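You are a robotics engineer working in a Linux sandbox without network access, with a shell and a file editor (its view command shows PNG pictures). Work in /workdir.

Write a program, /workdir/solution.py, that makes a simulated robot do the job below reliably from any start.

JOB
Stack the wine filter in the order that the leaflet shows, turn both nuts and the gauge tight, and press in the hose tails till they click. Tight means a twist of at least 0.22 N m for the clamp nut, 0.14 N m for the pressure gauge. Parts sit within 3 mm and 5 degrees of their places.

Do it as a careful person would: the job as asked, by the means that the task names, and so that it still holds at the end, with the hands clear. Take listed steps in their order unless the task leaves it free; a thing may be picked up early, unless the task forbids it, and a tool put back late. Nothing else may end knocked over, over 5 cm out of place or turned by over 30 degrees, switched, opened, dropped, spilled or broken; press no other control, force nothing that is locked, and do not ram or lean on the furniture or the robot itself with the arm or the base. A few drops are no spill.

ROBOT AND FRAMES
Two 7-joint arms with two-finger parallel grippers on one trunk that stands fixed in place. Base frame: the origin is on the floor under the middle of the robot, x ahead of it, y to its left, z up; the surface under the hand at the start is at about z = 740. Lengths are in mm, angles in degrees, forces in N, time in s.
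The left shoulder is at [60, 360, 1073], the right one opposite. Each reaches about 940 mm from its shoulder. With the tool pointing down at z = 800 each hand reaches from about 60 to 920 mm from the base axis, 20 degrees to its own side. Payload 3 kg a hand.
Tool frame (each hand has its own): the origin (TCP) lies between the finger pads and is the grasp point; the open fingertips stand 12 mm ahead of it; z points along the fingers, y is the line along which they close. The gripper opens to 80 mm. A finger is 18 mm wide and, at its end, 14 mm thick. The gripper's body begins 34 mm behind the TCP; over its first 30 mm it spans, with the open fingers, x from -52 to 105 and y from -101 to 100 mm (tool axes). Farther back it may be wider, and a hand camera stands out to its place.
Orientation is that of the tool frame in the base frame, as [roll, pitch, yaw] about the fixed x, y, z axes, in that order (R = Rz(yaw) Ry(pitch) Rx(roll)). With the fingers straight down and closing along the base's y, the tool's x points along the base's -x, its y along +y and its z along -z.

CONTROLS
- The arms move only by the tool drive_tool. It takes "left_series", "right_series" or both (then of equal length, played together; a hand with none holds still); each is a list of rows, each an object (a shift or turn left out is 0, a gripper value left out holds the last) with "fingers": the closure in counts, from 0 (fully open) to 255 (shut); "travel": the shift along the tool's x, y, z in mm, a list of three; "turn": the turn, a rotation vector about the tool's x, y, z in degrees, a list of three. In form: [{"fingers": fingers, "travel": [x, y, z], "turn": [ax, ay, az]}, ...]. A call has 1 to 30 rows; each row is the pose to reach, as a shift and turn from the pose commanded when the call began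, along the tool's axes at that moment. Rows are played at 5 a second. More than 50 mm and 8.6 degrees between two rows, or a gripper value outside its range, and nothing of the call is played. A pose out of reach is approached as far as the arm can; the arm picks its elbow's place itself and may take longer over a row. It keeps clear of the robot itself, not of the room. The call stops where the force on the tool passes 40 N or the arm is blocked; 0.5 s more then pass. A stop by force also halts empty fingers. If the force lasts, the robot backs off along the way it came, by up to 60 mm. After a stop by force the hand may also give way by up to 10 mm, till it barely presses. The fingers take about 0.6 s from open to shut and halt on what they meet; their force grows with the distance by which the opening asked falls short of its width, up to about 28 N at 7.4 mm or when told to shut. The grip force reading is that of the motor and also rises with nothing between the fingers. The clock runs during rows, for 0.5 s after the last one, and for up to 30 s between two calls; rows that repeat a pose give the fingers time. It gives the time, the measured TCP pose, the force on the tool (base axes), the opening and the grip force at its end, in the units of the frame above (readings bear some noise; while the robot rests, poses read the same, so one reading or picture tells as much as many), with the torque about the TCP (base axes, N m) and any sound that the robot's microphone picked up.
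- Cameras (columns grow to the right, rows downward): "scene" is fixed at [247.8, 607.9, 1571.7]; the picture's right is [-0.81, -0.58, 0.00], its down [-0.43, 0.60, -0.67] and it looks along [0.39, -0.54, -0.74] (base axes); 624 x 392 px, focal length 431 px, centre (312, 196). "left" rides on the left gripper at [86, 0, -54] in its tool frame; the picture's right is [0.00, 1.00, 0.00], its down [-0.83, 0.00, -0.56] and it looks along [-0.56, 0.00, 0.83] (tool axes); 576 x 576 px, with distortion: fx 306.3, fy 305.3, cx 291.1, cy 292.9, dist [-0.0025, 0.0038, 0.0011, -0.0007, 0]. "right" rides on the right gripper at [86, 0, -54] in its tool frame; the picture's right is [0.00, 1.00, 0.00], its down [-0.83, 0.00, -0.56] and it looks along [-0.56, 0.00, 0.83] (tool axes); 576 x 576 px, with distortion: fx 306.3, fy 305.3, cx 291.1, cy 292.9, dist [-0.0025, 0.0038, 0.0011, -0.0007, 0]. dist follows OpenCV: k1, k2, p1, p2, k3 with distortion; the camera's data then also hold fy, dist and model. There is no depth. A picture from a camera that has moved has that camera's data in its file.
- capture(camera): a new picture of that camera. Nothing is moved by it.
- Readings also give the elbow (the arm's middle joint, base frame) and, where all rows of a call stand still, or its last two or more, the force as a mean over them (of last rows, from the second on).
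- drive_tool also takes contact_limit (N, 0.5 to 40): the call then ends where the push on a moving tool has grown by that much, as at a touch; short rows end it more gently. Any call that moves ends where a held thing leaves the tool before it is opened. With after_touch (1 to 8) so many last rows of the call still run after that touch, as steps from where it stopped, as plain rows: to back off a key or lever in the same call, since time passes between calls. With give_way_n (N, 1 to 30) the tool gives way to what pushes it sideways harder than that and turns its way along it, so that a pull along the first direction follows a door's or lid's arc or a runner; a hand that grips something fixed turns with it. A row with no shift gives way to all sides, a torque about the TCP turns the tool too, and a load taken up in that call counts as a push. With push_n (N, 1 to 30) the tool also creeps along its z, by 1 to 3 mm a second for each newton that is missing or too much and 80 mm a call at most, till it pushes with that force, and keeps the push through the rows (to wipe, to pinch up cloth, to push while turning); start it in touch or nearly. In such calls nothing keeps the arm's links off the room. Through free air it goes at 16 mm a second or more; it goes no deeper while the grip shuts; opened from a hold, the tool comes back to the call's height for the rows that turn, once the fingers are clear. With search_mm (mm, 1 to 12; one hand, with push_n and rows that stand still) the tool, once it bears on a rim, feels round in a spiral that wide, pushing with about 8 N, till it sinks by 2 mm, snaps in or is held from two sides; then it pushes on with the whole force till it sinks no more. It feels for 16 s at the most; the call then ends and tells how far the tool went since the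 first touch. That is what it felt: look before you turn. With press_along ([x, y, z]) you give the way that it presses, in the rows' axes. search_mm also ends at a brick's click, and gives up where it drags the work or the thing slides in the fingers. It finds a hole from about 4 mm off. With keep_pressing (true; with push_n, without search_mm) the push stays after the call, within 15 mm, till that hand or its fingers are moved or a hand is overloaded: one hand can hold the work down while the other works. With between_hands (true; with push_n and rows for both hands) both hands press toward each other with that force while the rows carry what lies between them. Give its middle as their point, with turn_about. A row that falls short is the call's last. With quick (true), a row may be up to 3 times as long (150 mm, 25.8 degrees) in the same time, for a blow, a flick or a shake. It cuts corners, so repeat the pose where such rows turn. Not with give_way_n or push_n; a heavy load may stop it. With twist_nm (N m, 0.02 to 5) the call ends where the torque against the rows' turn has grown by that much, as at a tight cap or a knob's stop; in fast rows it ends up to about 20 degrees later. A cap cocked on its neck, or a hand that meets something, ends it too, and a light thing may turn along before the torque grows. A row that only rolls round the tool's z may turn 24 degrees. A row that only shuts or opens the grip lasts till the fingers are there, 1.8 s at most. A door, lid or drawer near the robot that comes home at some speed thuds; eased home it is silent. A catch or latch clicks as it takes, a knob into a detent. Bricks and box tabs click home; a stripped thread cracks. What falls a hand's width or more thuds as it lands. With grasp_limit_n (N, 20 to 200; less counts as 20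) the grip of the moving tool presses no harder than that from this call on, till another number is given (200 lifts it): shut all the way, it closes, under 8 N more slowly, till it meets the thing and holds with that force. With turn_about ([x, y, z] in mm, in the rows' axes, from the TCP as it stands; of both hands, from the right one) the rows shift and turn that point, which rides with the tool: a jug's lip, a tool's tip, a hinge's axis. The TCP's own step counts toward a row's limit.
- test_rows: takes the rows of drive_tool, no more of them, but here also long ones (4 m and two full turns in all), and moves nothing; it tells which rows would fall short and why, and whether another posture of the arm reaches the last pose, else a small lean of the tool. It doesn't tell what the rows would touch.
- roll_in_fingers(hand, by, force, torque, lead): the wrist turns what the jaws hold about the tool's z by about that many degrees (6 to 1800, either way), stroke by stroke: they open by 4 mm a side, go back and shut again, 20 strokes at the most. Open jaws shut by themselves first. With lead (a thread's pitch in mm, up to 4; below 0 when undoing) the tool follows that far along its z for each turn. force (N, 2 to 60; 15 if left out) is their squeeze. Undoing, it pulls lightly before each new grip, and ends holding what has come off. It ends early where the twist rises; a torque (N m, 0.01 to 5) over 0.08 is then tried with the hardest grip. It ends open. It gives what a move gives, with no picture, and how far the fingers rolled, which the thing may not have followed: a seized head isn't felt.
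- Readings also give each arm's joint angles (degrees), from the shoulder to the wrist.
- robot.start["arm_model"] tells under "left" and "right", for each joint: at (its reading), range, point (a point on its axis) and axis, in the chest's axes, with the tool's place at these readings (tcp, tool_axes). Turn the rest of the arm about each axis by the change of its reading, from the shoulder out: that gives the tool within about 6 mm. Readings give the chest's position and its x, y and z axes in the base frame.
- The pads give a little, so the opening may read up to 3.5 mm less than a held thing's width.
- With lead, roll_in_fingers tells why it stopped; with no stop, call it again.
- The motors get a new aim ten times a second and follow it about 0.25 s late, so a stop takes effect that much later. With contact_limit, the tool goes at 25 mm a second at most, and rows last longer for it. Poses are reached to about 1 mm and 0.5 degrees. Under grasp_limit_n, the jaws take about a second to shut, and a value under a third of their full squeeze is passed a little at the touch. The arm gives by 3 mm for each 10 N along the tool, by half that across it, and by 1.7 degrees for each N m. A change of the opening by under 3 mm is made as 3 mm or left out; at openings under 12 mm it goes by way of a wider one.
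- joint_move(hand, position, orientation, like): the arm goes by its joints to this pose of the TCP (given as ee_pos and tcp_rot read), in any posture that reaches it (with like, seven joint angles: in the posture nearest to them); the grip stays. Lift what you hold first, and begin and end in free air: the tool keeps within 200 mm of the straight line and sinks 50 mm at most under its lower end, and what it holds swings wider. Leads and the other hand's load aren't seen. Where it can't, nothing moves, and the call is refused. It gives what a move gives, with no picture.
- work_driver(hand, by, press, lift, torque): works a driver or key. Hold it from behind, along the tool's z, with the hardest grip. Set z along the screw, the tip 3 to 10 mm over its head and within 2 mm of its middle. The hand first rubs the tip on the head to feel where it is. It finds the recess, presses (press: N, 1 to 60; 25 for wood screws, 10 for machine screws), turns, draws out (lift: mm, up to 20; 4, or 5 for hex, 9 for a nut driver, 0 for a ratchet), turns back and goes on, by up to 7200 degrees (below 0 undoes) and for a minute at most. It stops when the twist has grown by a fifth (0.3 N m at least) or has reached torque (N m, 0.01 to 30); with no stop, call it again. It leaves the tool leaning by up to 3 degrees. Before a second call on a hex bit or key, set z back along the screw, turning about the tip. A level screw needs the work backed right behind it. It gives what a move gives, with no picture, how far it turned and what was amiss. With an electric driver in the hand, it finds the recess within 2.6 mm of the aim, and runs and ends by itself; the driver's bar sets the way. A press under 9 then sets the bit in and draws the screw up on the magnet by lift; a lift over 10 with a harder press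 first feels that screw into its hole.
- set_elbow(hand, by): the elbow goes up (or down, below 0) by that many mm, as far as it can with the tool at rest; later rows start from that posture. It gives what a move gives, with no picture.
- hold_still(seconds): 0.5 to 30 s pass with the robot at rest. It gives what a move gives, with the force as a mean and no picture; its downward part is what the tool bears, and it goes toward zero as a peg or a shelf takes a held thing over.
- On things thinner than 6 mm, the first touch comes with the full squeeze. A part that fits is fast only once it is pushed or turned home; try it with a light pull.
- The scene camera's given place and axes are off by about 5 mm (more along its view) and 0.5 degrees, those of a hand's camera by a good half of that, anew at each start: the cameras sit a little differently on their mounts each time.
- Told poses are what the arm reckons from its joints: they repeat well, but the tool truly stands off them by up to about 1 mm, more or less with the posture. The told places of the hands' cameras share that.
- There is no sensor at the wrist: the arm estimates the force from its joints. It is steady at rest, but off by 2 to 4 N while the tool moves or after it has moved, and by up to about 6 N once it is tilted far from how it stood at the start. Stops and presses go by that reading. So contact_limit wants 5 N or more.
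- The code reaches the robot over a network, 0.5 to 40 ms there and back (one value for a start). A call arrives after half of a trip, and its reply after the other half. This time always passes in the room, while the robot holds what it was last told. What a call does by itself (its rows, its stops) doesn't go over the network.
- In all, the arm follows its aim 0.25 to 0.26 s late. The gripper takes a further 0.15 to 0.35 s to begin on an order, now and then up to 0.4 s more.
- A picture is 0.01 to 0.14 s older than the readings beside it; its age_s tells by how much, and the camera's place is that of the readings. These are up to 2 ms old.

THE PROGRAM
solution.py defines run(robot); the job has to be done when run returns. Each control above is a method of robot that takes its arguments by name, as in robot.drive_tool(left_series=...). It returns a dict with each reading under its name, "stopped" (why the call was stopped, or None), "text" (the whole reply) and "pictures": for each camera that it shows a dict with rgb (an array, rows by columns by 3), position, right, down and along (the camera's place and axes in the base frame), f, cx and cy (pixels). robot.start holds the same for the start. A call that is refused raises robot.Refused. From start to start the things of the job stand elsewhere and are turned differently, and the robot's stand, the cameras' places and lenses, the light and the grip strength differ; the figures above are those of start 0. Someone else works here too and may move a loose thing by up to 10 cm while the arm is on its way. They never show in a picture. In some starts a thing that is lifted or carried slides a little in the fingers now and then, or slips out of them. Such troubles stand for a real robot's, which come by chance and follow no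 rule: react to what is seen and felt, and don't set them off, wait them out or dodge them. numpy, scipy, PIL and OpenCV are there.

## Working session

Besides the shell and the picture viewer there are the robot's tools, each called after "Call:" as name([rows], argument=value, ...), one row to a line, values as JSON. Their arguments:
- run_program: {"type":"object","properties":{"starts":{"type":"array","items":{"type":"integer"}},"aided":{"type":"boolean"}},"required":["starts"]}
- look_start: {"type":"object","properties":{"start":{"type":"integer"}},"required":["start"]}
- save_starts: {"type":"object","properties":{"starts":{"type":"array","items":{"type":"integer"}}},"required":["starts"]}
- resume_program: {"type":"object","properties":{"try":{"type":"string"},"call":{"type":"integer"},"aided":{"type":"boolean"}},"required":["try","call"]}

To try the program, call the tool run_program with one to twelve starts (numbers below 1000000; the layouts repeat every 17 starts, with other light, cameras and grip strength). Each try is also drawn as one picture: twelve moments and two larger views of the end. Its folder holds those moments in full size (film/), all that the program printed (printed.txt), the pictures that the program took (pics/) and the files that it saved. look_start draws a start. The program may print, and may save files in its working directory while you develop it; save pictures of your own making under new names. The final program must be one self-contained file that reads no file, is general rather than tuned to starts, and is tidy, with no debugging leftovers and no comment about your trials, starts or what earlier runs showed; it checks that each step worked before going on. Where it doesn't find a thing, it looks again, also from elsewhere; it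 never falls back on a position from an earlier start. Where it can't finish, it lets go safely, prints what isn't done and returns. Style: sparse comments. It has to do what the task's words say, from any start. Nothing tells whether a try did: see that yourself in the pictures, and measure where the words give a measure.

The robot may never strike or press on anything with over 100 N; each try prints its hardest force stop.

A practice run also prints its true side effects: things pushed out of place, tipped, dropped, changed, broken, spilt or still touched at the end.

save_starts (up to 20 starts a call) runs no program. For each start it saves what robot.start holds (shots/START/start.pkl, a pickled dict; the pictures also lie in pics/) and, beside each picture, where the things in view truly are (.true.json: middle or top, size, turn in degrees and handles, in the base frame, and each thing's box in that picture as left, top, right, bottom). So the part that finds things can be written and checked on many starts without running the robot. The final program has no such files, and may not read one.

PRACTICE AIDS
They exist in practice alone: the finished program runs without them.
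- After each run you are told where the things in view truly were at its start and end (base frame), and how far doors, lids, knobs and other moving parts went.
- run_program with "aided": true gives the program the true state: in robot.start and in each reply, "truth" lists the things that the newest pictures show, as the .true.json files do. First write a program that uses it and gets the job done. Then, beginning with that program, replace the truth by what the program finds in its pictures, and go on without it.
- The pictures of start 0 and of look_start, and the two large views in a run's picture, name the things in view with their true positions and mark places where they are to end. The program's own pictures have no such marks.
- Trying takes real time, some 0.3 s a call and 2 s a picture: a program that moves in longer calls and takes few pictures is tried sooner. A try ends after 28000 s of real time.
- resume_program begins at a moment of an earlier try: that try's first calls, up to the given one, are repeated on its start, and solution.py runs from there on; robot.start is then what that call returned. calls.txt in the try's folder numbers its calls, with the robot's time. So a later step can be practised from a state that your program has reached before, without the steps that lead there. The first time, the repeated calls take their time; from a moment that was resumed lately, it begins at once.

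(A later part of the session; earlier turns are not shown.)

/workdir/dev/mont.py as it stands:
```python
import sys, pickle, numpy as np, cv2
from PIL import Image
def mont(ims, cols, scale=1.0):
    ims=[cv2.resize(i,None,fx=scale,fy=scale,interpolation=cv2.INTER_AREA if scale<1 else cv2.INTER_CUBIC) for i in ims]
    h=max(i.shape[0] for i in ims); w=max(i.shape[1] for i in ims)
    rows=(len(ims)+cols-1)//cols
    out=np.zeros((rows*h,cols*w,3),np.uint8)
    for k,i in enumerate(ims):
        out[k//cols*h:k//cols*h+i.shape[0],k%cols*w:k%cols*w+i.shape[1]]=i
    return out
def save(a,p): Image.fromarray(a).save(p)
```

View /workdir/view/sc0.png

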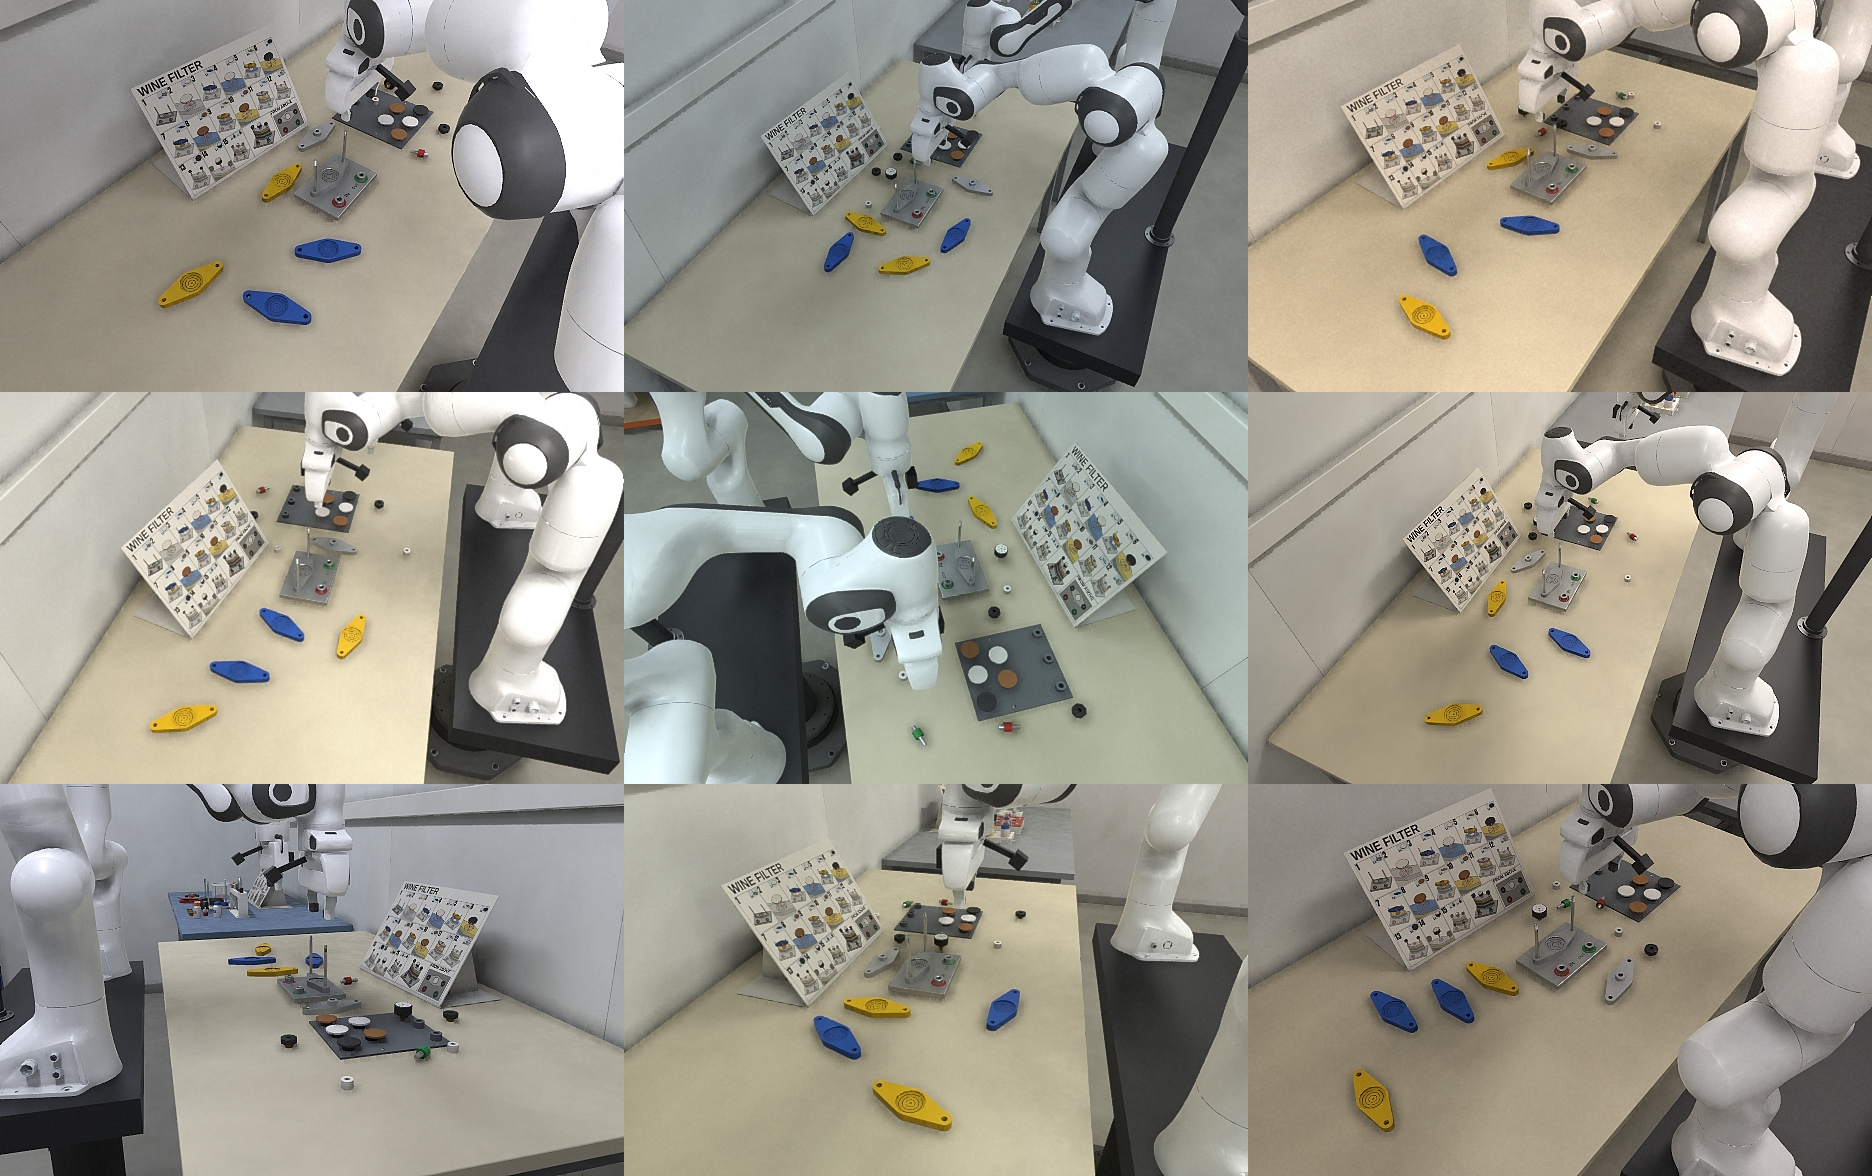

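View /workdir/view/sc1.png

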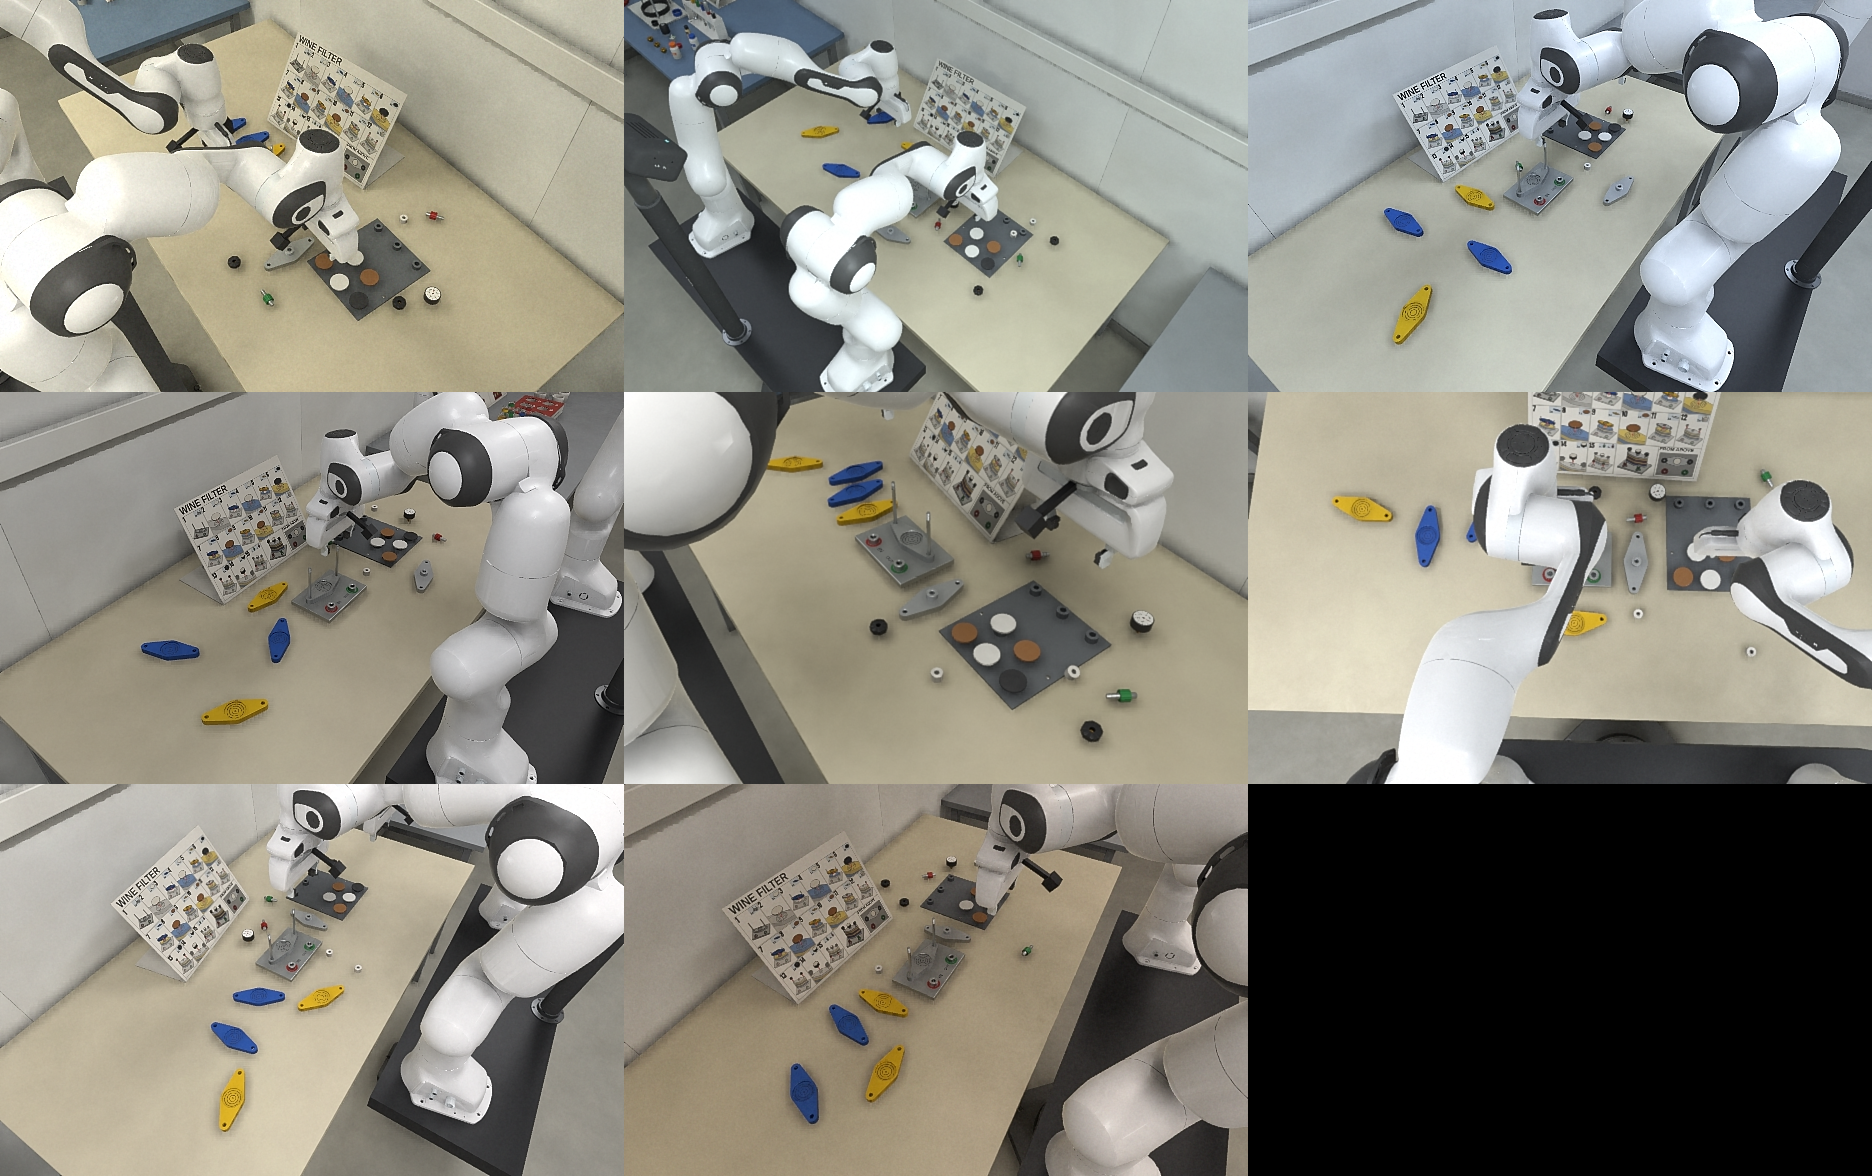

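```bash
cd /workdir; python3 - <<'E'
import json
for i in range(17):
    seen={}
    for c in ['scene','left','right']:
        for t in json.load(open(f'shots/{i}/pics/000_{c}.true.json'))['things']:
            seen[(t['name'],tuple(t['centre']))]=t
    print('--',i, set(k for t in seen.values() for k in t)-{'name','centre','size','yaw','tilt','foot_top_z','box'})
    s=''
    for (n,c),t in sorted(seen.items()):
        if 'disc' in n and n!='black filter disc': continue
        s+=f"{n.replace('filter ','')[:12]} {int(c[0])},{int(c[1])},{int(c[2])} y{int(t['yaw'])}"+(f" t{t['tilt']}" if t['tilt'] else '')+' | '
    print(s)
E
```

```text
-- 0 set()
black disc 601,-455,759 y-90 | blue plate 542,131,747 y38 | blue plate 548,311,747 y15 | clamp nut 508,-421,750 y-66 | clamp nut 616,-611,750 y69 | head plate 796,-181,753 y-95 | pressure gau 746,-517,760 y180 t90 | red hose tai 520,-287,751 y16 t90 | spacer 742,-420,753 y-162 | spacer 854,-355,748 y146 | yellow plate 731,376,747 y-104 | yellow plate 762,24,747 y-90 | 
-- 1 set()
black disc 547,-204,759 y-95 | blue plate 405,272,747 y82 | blue plate 693,482,747 y93 | clamp nut 741,25,750 y-103 | clamp nut 770,127,750 y-85 | head plate 445,42,753 y-4 | pressure gau 710,128,759 y-42 | red hose tai 604,-349,751 y-47 t90 | spacer 716,273,748 y-46 | spacer 889,-91,748 y-2 | yellow plate 493,444,747 y38 | yellow plate 682,350,747 y-6 | 
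-- 2 set()
black disc 601,-255,759 y-90 | blue plate 578,340,747 y-158 | blue plate 709,541,747 y162 | clamp nut 743,-85,755 y126 | clamp nut 887,-151,750 y-43 | head plate 597,-18,753 y-161 | pressure gau 883,-78,759 y101 | red hose tai 778,-18,751 y79 t90 | spacer 489,-251,748 y-34 | spacer 640,-372,748 y55 | yellow plate 613,692,747 y172 | yellow plate 783,137,747 y64 | 
-- 3 set()
black disc 551,-305,759 y-90 | blue plate 626,292,747 y-27 | blue plate 686,463,747 y1 | clamp nut 447,-287,750 y65 | clamp nut 839,-131,750 y106 | head plate 554,-52,753 y-8 | pressure gau 684,-350,759 y1 | red hose tai 850,-278,751 y-137 t90 | spacer 331,-75,748 y-62 | spacer 718,4,748 y41 | yellow plate 436,287,747 y-103 | yellow plate 768,616,747 y-148 | 
-- 4 set()
black disc 601,-355,759 y-90 | blue plate 488,252,747 y25 | blue plate 672,417,747 y166 | clamp nut 698,-122,750 y-167 | clamp nut 805,-426,750 y-90 | head plate 389,-112,753 y74 | pressure gau 781,69,759 y101 | red hose tai 636,-422,751 y-13 t90 | spacer 423,-240,748 y-52 | spacer 759,-56,748 y-55 | yellow plate 783,258,747 y106 | yellow plate 827,559,747 y-145 | 
-- 5 set()
black disc 594,-251,759 y-90 | blue plate 516,356,747 y-15 | blue plate 654,489,747 y-19 | clamp nut 829,-44,750 y76 | clamp nut 928,-207,750 y62 | head plate 788,80,753 y-116 | pressure gau 840,-118,759 y-172 | red hose tai 484,-194,751 y-31 t90 | spacer 433,25,748 y-19 | spacer 735,-285,753 y59 | yellow plate 711,698,747 y35 | yellow plate 806,280,747 y-77 | 
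-- 6 set()
black disc 551,-405,759 y-90 | blue plate 502,362,747 y172 | blue plate 697,310,747 y74 | clamp nut 445,-349,750 y58 | clamp nut 832,-307,750 y-168 | head plate 600,-159,753 y8 | pressure gau 721,-291,764 y-80 | red hose tai 716,37,751 y3 t90 | spacer 495,-548,748 y-114 | spacer 745,-464,748 y176 | yellow plate 536,207,747 y-3 | yellow plate 571,524,747 y72 | 
-- 7 set()
black disc 547,-456,759 y-89 | blue plate 387,56,747 y75 | blue plate 698,234,747 y-32 | clamp nut 397,-473,750 y-135 | clamp nut 717,-209,750 y-8 | head plate 718,-76,753 y-101 | pressure gau 591,-196,759 y-25 | red hose tai 654,-517,751 y170 t90 | spacer 441,-248,748 y82 | spacer 844,-350,748 y124 | yellow plate 503,363,747 y-18 | yellow plate 657,122,747 y0 | 
-- 8 set()
black disc 551,-255,759 y-90 | blue plate 681,426,747 y-8 | blue plate 756,532,747 y0 | clamp nut 431,0,750 y-100 | clamp nut 832,-239,750 y98 | head plate 431,128,753 y106 | pressure gau 728,82,759 y-88 | red hose tai 640,-71,751 y21 t90 | spacer 534,-8,748 y-135 | spacer 788,-55,748 y175 | yellow plate 604,692,747 y168 | yellow plate 663,320,747 y6 | 
-- 9 set()
black disc 601,-355,759 y-90 | blue plate 648,382,747 y-5 | blue plate 674,282,747 y-3 | clamp nut 414,-79,750 y71 | clamp nut 678,-416,750 y81 | green hose t 428,-214,751 y90 t90 | head plate 547,-137,753 y-180 | pressure gau 749,-453,759 y168 | red hose tai 940,-272,751 y-57 t90 | spacer 742,-69,748 y126 | spacer 864,-227,748 y-6 | yellow plate 684,200,747 y-176 | 
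-- 10 set()
black disc 551,-405,759 y-90 | blue plate 484,271,747 y116 | blue plate 800,367,747 y154 | clamp nut 455,-446,750 y-178 | clamp nut 784,-511,750 y-79 | head plate 416,-77,753 y107 | pressure gau 656,-154,759 y5 | red hose tai 557,-171,751 y31 t90 | spacer 707,-391,753 y19 | spacer 799,-407,748 y-78 | yellow plate 560,492,747 y-36 | yellow plate 767,132,747 y111 | 
-- 11 set()
black disc 551,-255,759 y-90 | blue plate 538,439,747 y-1 | blue plate 824,492,747 y1 | clamp nut 826,-279,750 y-26 | clamp nut 890,-171,750 y-53 | head plate 381,12,753 y-94 | pressure gau 547,-345,759 y69 | red hose tai 632,-351,751 y-78 t90 | spacer 521,-24,748 y31 | spacer 810,-354,748 y47 | yellow plate 574,667,747 y-70 | yellow plate 727,299,747 y-179 | 
-- 12 set()
black disc 548,-301,759 y-91 | blue plate 591,328,747 y-57 | blue plate 790,528,747 y-150 | clamp nut 838,-254,750 y165 | clamp nut 903,-246,750 y168 | head plate 417,-148,753 y-69 | pressure gau 613,-407,759 y-86 | red hose tai 472,-361,751 y174 t90 | spacer 566,-58,748 y156 | spacer 748,-396,748 y118 | yellow plate 520,567,747 y55 | yellow plate 729,212,747 y-94 | 
-- 13 set()
black disc 551,-305,759 y-90 | blue plate 613,351,747 y2 | blue plate 658,429,747 y-1 | clamp nut 430,-67,750 y157 | clamp nut 591,-447,750 y-6 | head plate 557,-58,753 y2 | pressure gau 828,-345,759 y55 | red hose tai 816,-82,751 y-27 t90 | spacer 458,-215,748 y-90 | spacer 650,-347,751 y-112 t21 | yellow plate 543,562,747 y148 | yellow plate 597,265,747 y-7 | 
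-- 14 set()
black disc 551,-205,759 y-90 | blue plate 639,552,747 y-3 | blue plate 692,407,747 y-36 | clamp nut 655,-273,750 y-81 | clamp nut 759,147,750 y149 | head plate 585,46,753 y-4 | pressure gau 758,-4,759 y-112 | red hose tai 697,44,751 y100 t90 | spacer 378,-221,748 y159 | spacer 460,41,748 y122 | yellow plate 434,191,747 y100 | yellow plate 703,718,747 y75 | 
-- 15 set()
black disc 551,-205,759 y-90 | blue plate 551,538,747 y0 | blue plate 574,391,747 y32 | clamp nut 708,-299,750 y-122 | clamp nut 813,-189,750 y-83 | head plate 621,34,753 y-3 | pressure gau 741,219,759 y79 | red hose tai 737,138,751 y-49 t90 | spacer 372,145,748 y147 | spacer 481,133,748 y-61 | yellow plate 414,300,747 y-120 | yellow plate 447,673,747 y112 | 
-- 16 set()
black disc 551,-355,759 y-90 | blue plate 651,517,747 y147 | blue plate 677,320,747 y-17 | clamp nut 810,-161,750 y149 | clamp nut 926,-219,750 y-91 | head plate 615,-102,753 y9 | pressure gau 773,-431,759 y132 | red hose tai 817,-338,751 y42 t90 | spacer 699,-497,748 y129 | spacer 716,127,748 y-102 | yellow plate 517,385,747 y93 | yellow plate 638,219,747 y-180 | 
```

Call:
look_start(start=1)

```text
time: 0.0
left_ee_pos: [478.3, 264.2, 1053.0]
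left_tcp_rot: [179.9, 0.0, 179.9]
left_contact_force: [0.0, 0.0, 0.0]
left_torque: [0.0, 0.0, 0.0]
left_gripper_width: 80.0
left_finger_force: 0.1
left_joint angles: [8.2, -19.3, 4.5, 142.0, 1.6, 57.3, 11.5]
left_elbow: [32.2, 357.0, 1397.8]
right_ee_pos: [539.4, -166.2, 1005.9]
right_tcp_rot: [-180.0, -0.1, 180.0]
right_contact_force: [0.0, 0.0, 0.0]
right_torque: [0.0, 0.0, 0.0]
right_gripper_width: 80.0
right_finger_force: 0.1
right_joint angles: [16.2, -0.7, 5.8, 129.6, 0.1, 51.2, 21.9]
right_elbow: [133.0, -330.1, 1390.0]
chest position: [-0.1, -0.1, 1073.1]
chest axes: [[1.0, -0.0002, 0.0], [0.0002, 1.0, 0.0], [0.0, 0.0, 1.0]]
pictures: runs/002_start1/pics/000_scene.png, runs/002_start1/pics/000_right.png, runs/002_start1/pics/000_left.png
```

View /workdir/runs/002_start1/pics/000_right.png

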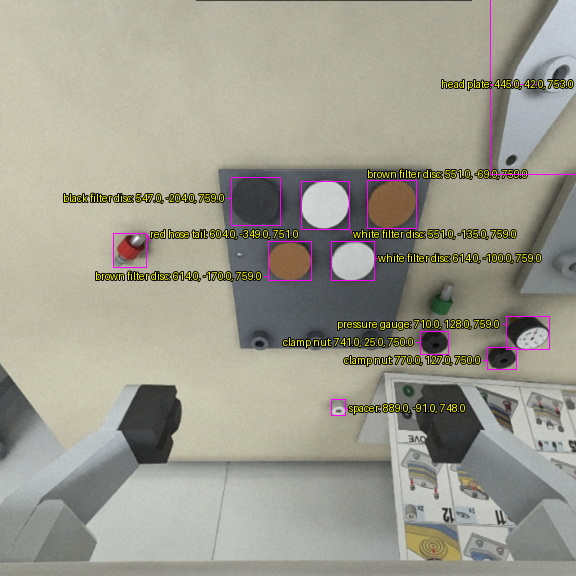

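```bash
cd /workdir; python3 - <<'E'
import sys; sys.path.insert(0,'dev')
from mont import *
S=[pickle.load(open(f'shots/{i}/start.pkl','rb')) for i in range(17)]
save(mont([s['pictures']['right']['rgb'][::-1,::-1][130:520] for s in S[:9]],3),'view/sc0.png')
save(mont([s['pictures']['right']['rgb'][::-1,::-1][130:520] for s in S[9:]],3),'view/sc1.png')
E
```

```text
(no output)
```

View /workdir/view/sc0.png

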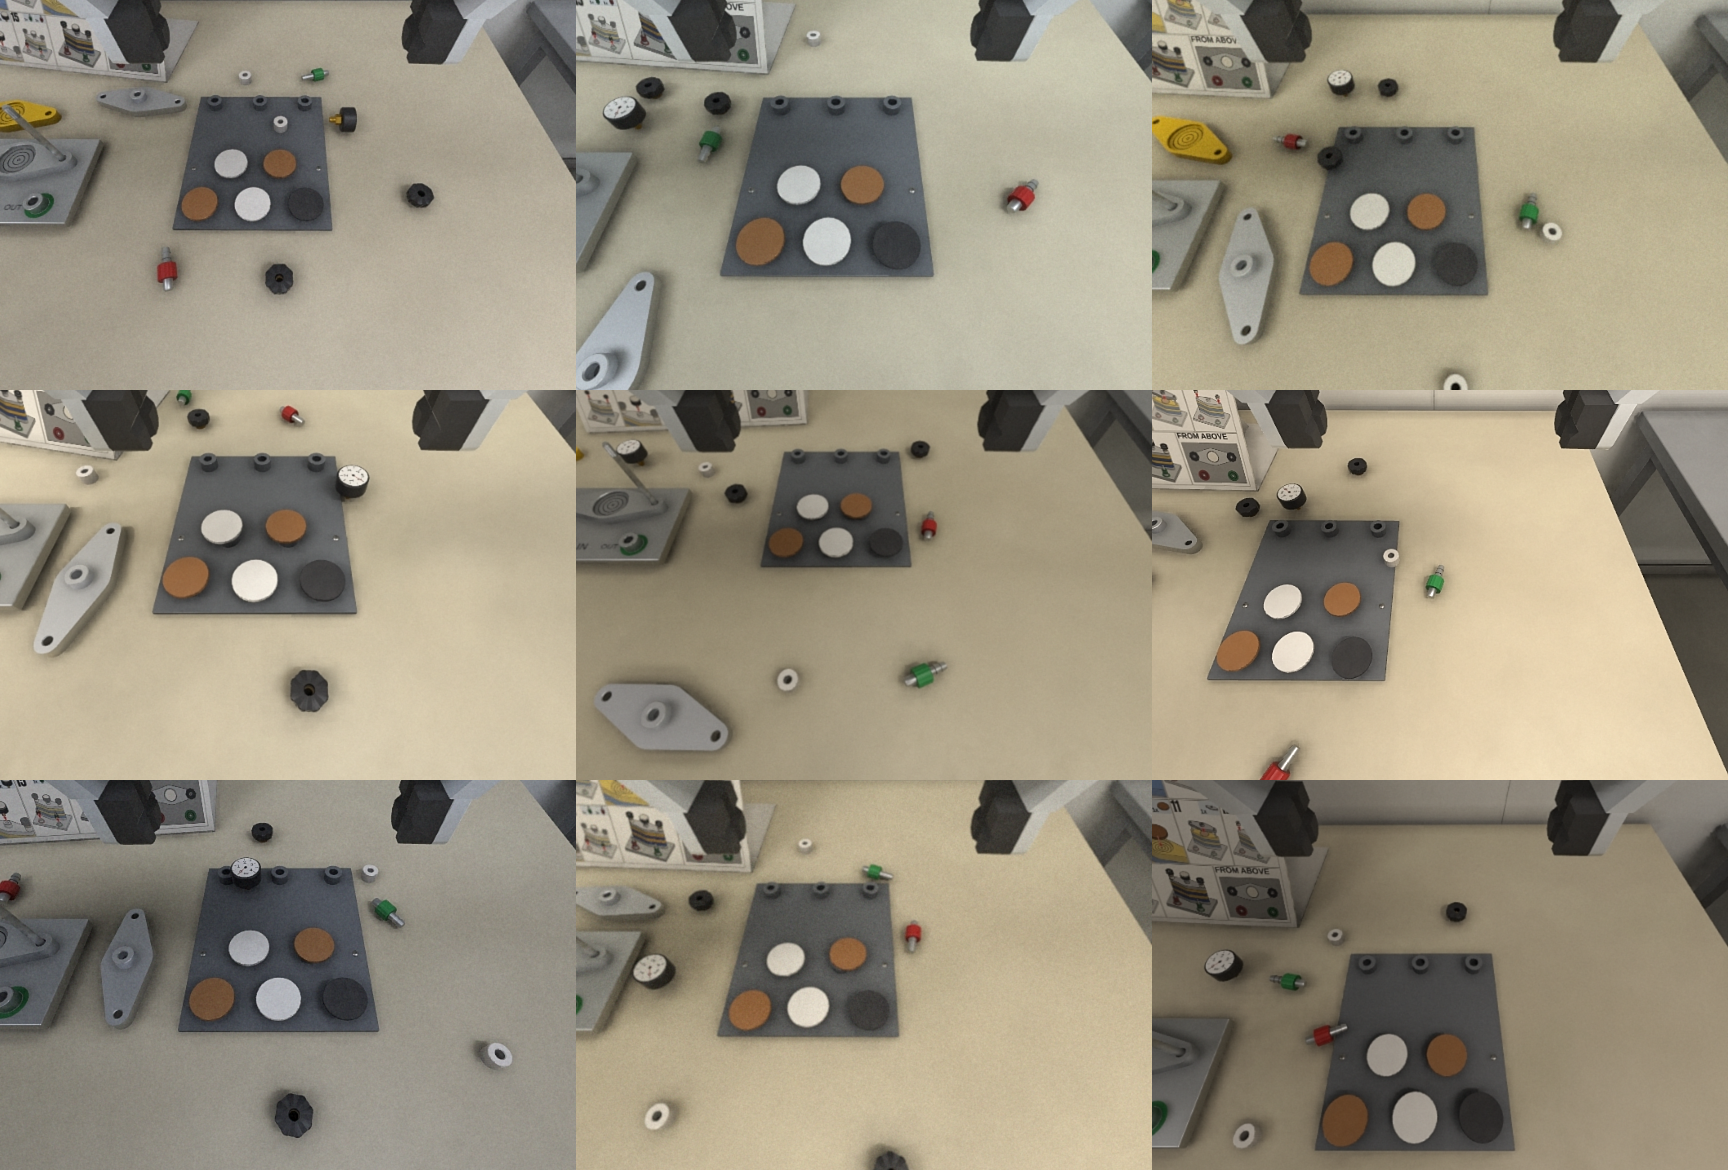

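```bash
cd /workdir; cat > dev/lib0.py <<'E'
import numpy as np, time, os, pickle
from scipy.spatial.transform import Rotation as Rot
DOWN = np.diag([-1., 1, -1])
def rz(a): return Rot.from_euler('z', a, degrees=True).as_matrix()
def ry(a): return Rot.from_euler('y', a, degrees=True).as_matrix()
def rx(a): return Rot.from_euler('x', a, degrees=True).as_matrix()
def down(yaw=0, pitch=0): return rz(yaw) @ ry(pitch) @ DOWN
class Arm:
    def __init__(s, bot, side): s.bot, s.side = bot, side
    @property
    def p(s): return np.array(s.bot.last[s.side+'_ee_pos'], float)
    @property
    def R(s): return Rot.from_euler('xyz', s.bot.last[s.side+'_tcp_rot'], degrees=True).as_matrix()
    def go(s, p, R=None, fingers=None, step=45, astep=8, **kw):
        p = np.array(p, float)
        R = s.R if R is None else R
        while True:
            d = s.R.T @ (p - s.p); w = Rot.from_matrix(s.R.T @ R).as_rotvec(degrees=True)
            n = int(max(1, np.ceil(np.linalg.norm(d)/step), np.ceil(np.linalg.norm(w)/astep)))
            rows = [dict(travel=list(d*(k+1)/n), turn=list(w*(k+1)/n)) for k in range(min(n, 30))]
            if fingers is not None:
                for r in rows: r['fingers'] = fingers
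            r = s.bot.call('drive_tool', **{s.side+'_series': rows}, **kw)
            if n <= 30 or r['stopped']: return r
    def snap(s):
        return s.bot.call('capture', camera=s.side)['pictures'][s.side]
class Bot:
    def __init__(s, robot):
        s.robot = robot; s.last = dict(robot.start); s.L = Arm(s, 'left'); s.Rt = Arm(s, 'right'); s.verbose=False
    def call(s, name, **kw):
        t=time.time()
        r = getattr(s.robot, name)(**kw)
        s.last.update(r)
        if s.verbose: print(name, round(time.time()-t,2), list(r.keys()), r['text'])
        return r
E
cat > dev/e1.py <<'E'
def run(robot):
    b = Bot(robot); b.verbose=True
    print(os.getcwd(), os.listdir('.'), os.path.exists('/workdir/dev'))
    L, R = b.L, b.Rt
    r = L.go([700, 0, 1050], down(0, -15))
    print(type(r['pictures']), list(r['pictures']))
    L.snap()
    b.verbose=False
    for y in (110, 0, -110):
        for x, z in ((800, 1020), (760, 930)):
            L.go([x, y, z], down(0, -5)); L.snap(); print(L.p)
    L.go([600, 200, 1050], down())
E
cat dev/lib0.py dev/e1.py > solution.py
```

```text
(no output)
```

```bash
cd /workdir; cat > dev/cam.py <<'E'
import numpy as np, json, pickle, cv2
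from PIL import Image
def load(path):
    p=json.load(open(path.replace('.png','.json')))
    p['rgb']=np.array(Image.open(path).convert('RGB'))
    return p
def ray(p,u,v):
    K=np.array([[p['f'],0,p['cx']],[0,p.get('fy',p['f']),p['cy']],[0,0,1]])
    x,y=cv2.undistortPoints(np.array([[[u,v]]],float),K,np.array(p.get('dist',[0]*5),float))[0,0]
    d=x*np.array(p['right'])+y*np.array(p['down'])+np.array(p['along'])
    return np.array(p['position']),d/np.linalg.norm(d)
def onz(p,u,v,z):
    o,d=ray(p,u,v); return o+d*(z-o[2])/d[2]
def tri(obs):
    A=np.zeros((3,3));b=np.zeros(3)
    for p,u,v in obs:
        o,d=ray(p,u,v);M=np.eye(3)-np.outer(d,d);A+=M;b+=M@o
    return np.linalg.solve(A,b)
E
python3 - <<'E'
import sys; sys.path.insert(0,'dev')
from cam import *
l=load('shots/0/pics/000_left.png'); s=load('shots/0/pics/000_scene.png')
print(onz(l,177,357,742),onz(l,437,374,742),onz(s,191,199,742))
for u,v in [(188,166),(367,168)]: print(onz(l,u,v,752))
print(tri([(l,349,303),(s,315,162)]))
for u,v in [(131,84),(284,30)]: print([onz(s,u,v,z).round() for z in (900,950,1000)])
E
```

```text
[ 871.66611546 -220.62221428  742.        ] [911.95333749 212.73922767 742.        ] [931.2835329  192.52768106 742.        ]
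[ 575.96670825 -144.45926703  752.        ]
[577.74858435  45.07819678 752.        ]
[664.94800692  14.83460331 880.9829996 ]
[array([1245.,   73.,  900.]), array([1170.,  112.,  950.]), array([1096.,  152., 1000.])]
[array([1094., -411.,  900.]), array([1031., -336.,  950.]), array([ 968., -260., 1000.])]
```

Call:
run_program(starts=[0])

```text
start 0: the program ran to its end; ended at 11 s after 15 calls; force stops 0; side effects: none; picture: runs/003_start0/film.png
truly, at the start (base frame, mm): white filter disc middle [601.0, -385.0, 759.0], turned -90.0 degrees; blue filter plate middle [548.0, 311.0, 747.0], turned 15.0 degrees; white filter disc middle [664.0, -350.0, 759.0], turned -90.0 degrees; yellow filter plate middle [762.0, 24.0, 747.0], turned -90.0 degrees; black filter disc middle [601.0, -455.0, 759.0], turned -90.0 degrees; blue filter plate middle [542.0, 131.0, 747.0], turned 38.0 degrees; brown filter disc middle [601.0, -315.0, 759.0], turned -90.0 degrees; yellow filter plate middle [731.0, 376.0, 747.0], turned -104.0 degrees; brown filter disc middle [664.0, -420.0, 759.0], turned -90.0 degrees; head plate middle [796.0, -181.0, 753.0], turned -95.0 degrees; spacer middle [742.0, -420.0, 753.0], turned -162.0 degrees; spacer middle [854.0, -355.0, 748.0], turned 146.0 degrees; clamp nut middle [616.0, -611.0, 750.0], turned 69.0 degrees; clamp nut middle [508.0, -421.0, 750.0], turned -66.0 degrees; pressure gauge middle [746.0, -517.0, 760.0], turned 180.0 degrees; red hose tail middle [520.0, -287.0, 751.0], turned 16.0 degrees
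truly, at the end (base frame, mm): white filter disc middle [601.0, -385.0, 759.0], turned -90.0 degrees; blue filter plate middle [548.0, 311.0, 747.0], turned 15.0 degrees; white filter disc middle [664.0, -350.0, 759.0], turned -90.0 degrees; yellow filter plate middle [762.0, 24.0, 747.0], turned -90.0 degrees; black filter disc middle [601.0, -455.0, 759.0], turned -90.0 degrees; blue filter plate middle [542.0, 131.0, 747.0], turned 38.0 degrees; brown filter disc middle [601.0, -315.0, 759.0], turned -90.0 degrees; yellow filter plate middle [731.0, 376.0, 747.0], turned -104.0 degrees; brown filter disc middle [664.0, -420.0, 759.0], turned -90.0 degrees; head plate middle [796.0, -181.0, 753.0], turned -95.0 degrees; spacer middle [742.0, -420.0, 753.0], turned -162.0 degrees; spacer middle [854.0, -355.0, 748.0], turned 146.0 degrees; clamp nut middle [616.0, -611.0, 750.0], turned 69.0 degrees; clamp nut middle [508.0, -421.0, 750.0], turned -66.0 degrees; pressure gauge middle [746.0, -517.0, 760.0], turned 180.0 degrees; red hose tail middle [520.0, -287.0, 751.0], turned 16.0 degrees
/workdir/runs/003_start0 ['.link', 'solution.py', 'printed.txt', 'pics'] True
drive_tool 1.14 ['stopped', 'text', 'time', 'left_ee_pos', 'left_tcp_rot', 'left_contact_force', 'left_torque', 'left_gripper_width', 'left_finger_force', 'left_joint angles', 'left_elbow', 'right_ee_pos', 'right_tcp_rot', 'right_contact_force', 'right_torque', 'right_gripper_width', 'right_finger_force', 'right_joint angles', 'right_elbow', "left joints allow a turn about the tool's z of", 'chest position', 'chest axes', 'pictures'] time: 1.2
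left_ee_pos: [700.1, -0.3, 1050.1]
left_tcp_rot: [-179.9, 14.9, 180.0]
left_contact_force: [-1.5, 2.5, 1.0]
left_torque: [-0.17, -0.11, 0.01]
left_gripper_width: 80.0
left_finger_force: 0.0
left_joint angles: [28.1, 27.6, 3.4, 86.8, -11.3, 53.3, 36.6]
left_elbow: [251.1, 253.1, 1315.1]
right_ee_pos: [516.2, -427.2, 1078.6]
right_tcp_rot: [-180.0, 0.1, 180.0]
right_contact_force: [0.1, 0.1, 0.4]
right_torque: [0.03, 0.11, 0.06]
right_gripper_width: 80.0
right_finger_force: 0.1
right_joint angles: [-8.4, -15.2, 0.0, 134.2, 0.0, 60.9, -8.4]
right_elbow: [56.9, -359.9, 1399.9]
left joints allow a turn about the tool's z of: [260.0, -90.0]
chest position: [0.0, 0.1, 1073.2]
chest axes: [[1.0, 0.0, 0.0], [0.0, 1.0, 0.0], [0.0, 0.0, 1.0]]
<class 'dict'> []
capture 1.26 ['stopped', 'text', 'taken', 'pictures'] taken
[ 799.1  109.8 1020.3]
[760.7 111.5 929.5]
[ 794.1   15.9 1006.7]
[ 7.594e+02 -4.000e-01  9.299e+02]
[773.5 -38.8 962. ]
[769.1 -46.3 958.1]
```

```bash
cd /workdir; ls runs/003_start0 runs/003_start0/pics; cat runs/003_start0/calls.txt; python3 - <<'E'
import sys,glob; sys.path.insert(0,'dev')
from mont import *
fs=sorted(glob.glob('runs/003_start0/pics/*left.png'))
print(fs)
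ims=[np.array(Image.open(f).convert('RGB'))[::-1,::-1] for f in fs]
save(mont(ims[-6:],3),'view/a.png')
E
```

```text
runs/003_start0:
calls.txt
film
film.png
pics
printed.txt
solution.py

runs/003_start0/pics:
000_left.json
000_left.png
000_right.json
000_right.png
000_scene.json
000_scene.png
002_left.json
002_left.png
004_left.json
004_left.png
006_left.json
006_left.png
009_left.json
009_left.png
011_left.json
011_left.png
013_left.json
013_left.png
015_left.json
015_left.png
1 1.2 s drive_tool
2 1.3 s capture
3 2.6 s drive_tool
4 2.7 s capture
5 3.8 s drive_tool
6 3.8 s capture
7 5.3 s drive_tool
8 5.3 s capture
9 6.8 s drive_tool
10 6.9 s capture
11 8.0 s drive_tool
12 8.0 s capture
13 8.8 s drive_tool
14 8.9 s capture
15 11.4 s drive_tool
['runs/003_start0/pics/000_left.png', 'runs/003_start0/pics/002_left.png', 'runs/003_start0/pics/004_left.png', 'runs/003_start0/pics/006_left.png', 'runs/003_start0/pics/009_left.png', 'runs/003_start0/pics/011_left.png', 'runs/003_start0/pics/013_left.png', 'runs/003_start0/pics/015_left.png']
```

View /workdir/view/a.png

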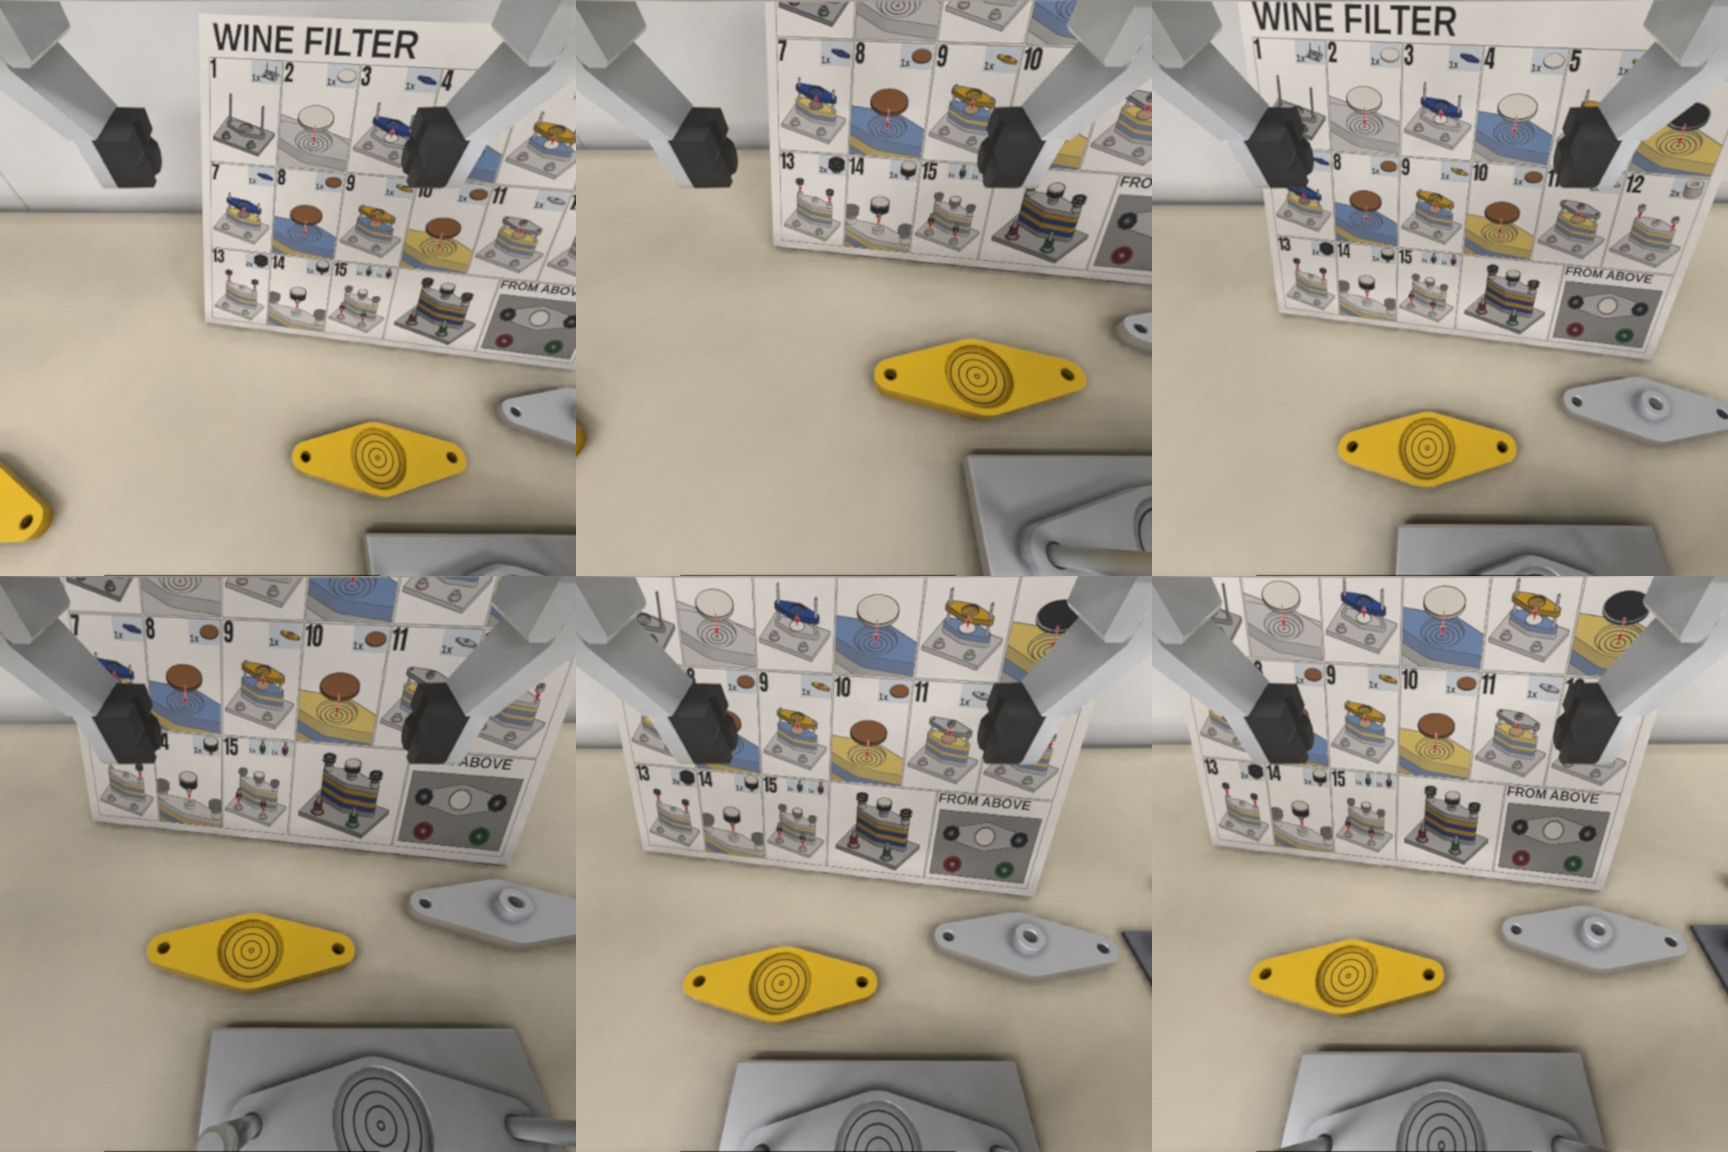

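```bash
cd /workdir; cat > dev/e2.py <<'E'
CAM = np.array([86., 0, -54]); ALONG = np.array([-0.5612, 0, 0.8276])
def view(arm, pt, dist, yaw, pitch, off=25):
    R = down(yaw, pitch)
    d = ry(-off) @ ALONG * 0 + Rot.from_euler('y', off, degrees=True).apply(ALONG)
    p = np.array(pt, float) - R @ (CAM + d*dist)
    r = arm.go(p, R); arm.snap()
    print(arm.side, pt, np.round(p), np.round(arm.p - p, 1), r['stopped'])
def run(robot):
    b = Bot(robot)
    L, R = b.L, b.Rt
    L.go([560, 110, 1080], down(-90, -35)); R.go([560, -230, 1050], down(0)); L.snap()
    L.go([560, 20, 1040], down(-90, -50)); L.snap()
    R.go([560, -230, 1050], down(-45)); L.snap()
    R.go([560, -230, 1050], down(-90)); L.snap()
    R.go([560, -230, 1050], down(-90, -30)); L.snap()
    R.go([560, -230, 1050], down(0, 0), fingers=255); L.snap(); R.snap()
    R.go([560, -230, 1050], down(0, 0), fingers=0)
    L.go([500, 400, 1080], down(0))
    for yaw, pitch, dist in ((0, 0, 230), (60, 0, 230), (110, 0, 230), (30, -30, 240), (0, -45, 240)):
        view(R, [640, -50, 790], dist, yaw, pitch, 10)
    R.go([560, -230, 1000], down(0, 0))
    for pt in ([520, -287, 751], [508, -421, 750], [630, -400, 759], [742, -420, 753], [746, -517, 760], [796, -181, 753]):
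        view(R, pt, 115, 0, 0, 15)
        view(R, pt, 150, 0, -30, 0) if pt[0] < 790 else None
        R.go(R.p + [0, 0, 60])
        view(R, pt, 115, -70, 0, 15) if pt[0] < 790 else None
        R.go(R.p + [0, 0, 60])
    for yaw in (0, -60):
        view(L, [548, 311, 750], 140, yaw, 0, 15)
E
cat dev/lib0.py dev/e2.py > solution.py; python3 -c "
exec(open('solution.py').read())
print(Rot.from_euler('y', 15, degrees=True).apply(ALONG))
for yaw,pitch,dist,off,pt in ((0,0,230,10,[640,-50,790]),(30,-30,240,10,[640,-50,790]),(0,-45,240,10,[640,-50,790]),(0,0,115,15,[520,-287,751]),(0,-30,150,0,[520,-287,751])):
    R=down(yaw,pitch); d=Rot.from_euler('y', off, degrees=True).apply(ALONG); print(np.array(pt)-R@(CAM+d*dist), np.array(pt)-R@(d*dist))
"
```

```text
[-0.32787893  0.          0.94464946]
[631.93853779 -50.         945.86999835] [545.93853779 -50.         999.86999835]
[559.44184588 -96.51027197 926.81412624] [ 471.55915998 -147.24936433  930.57949805]
[514.73895273 -50.         898.07680958] [415.74400337 -50.         875.44939259]
[ 568.29392282 -287.          805.63468812] [ 482.29392282 -287.          859.63468812]
[ 486.50616623 -287.          812.65302182] [ 385.02798151 -287.          816.41839363]
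```

```bash
cd /workdir; sed -i 's/view(R, pt, 115, 0, 0, 15)/view(R, pt, 115 if pt[0]<790 else 140, 0, 0, 15 if pt[0]<790 else 0)/' dev/e2.py; cat dev/lib0.py dev/e2.py > solution.py
```

```text
(no output)
```

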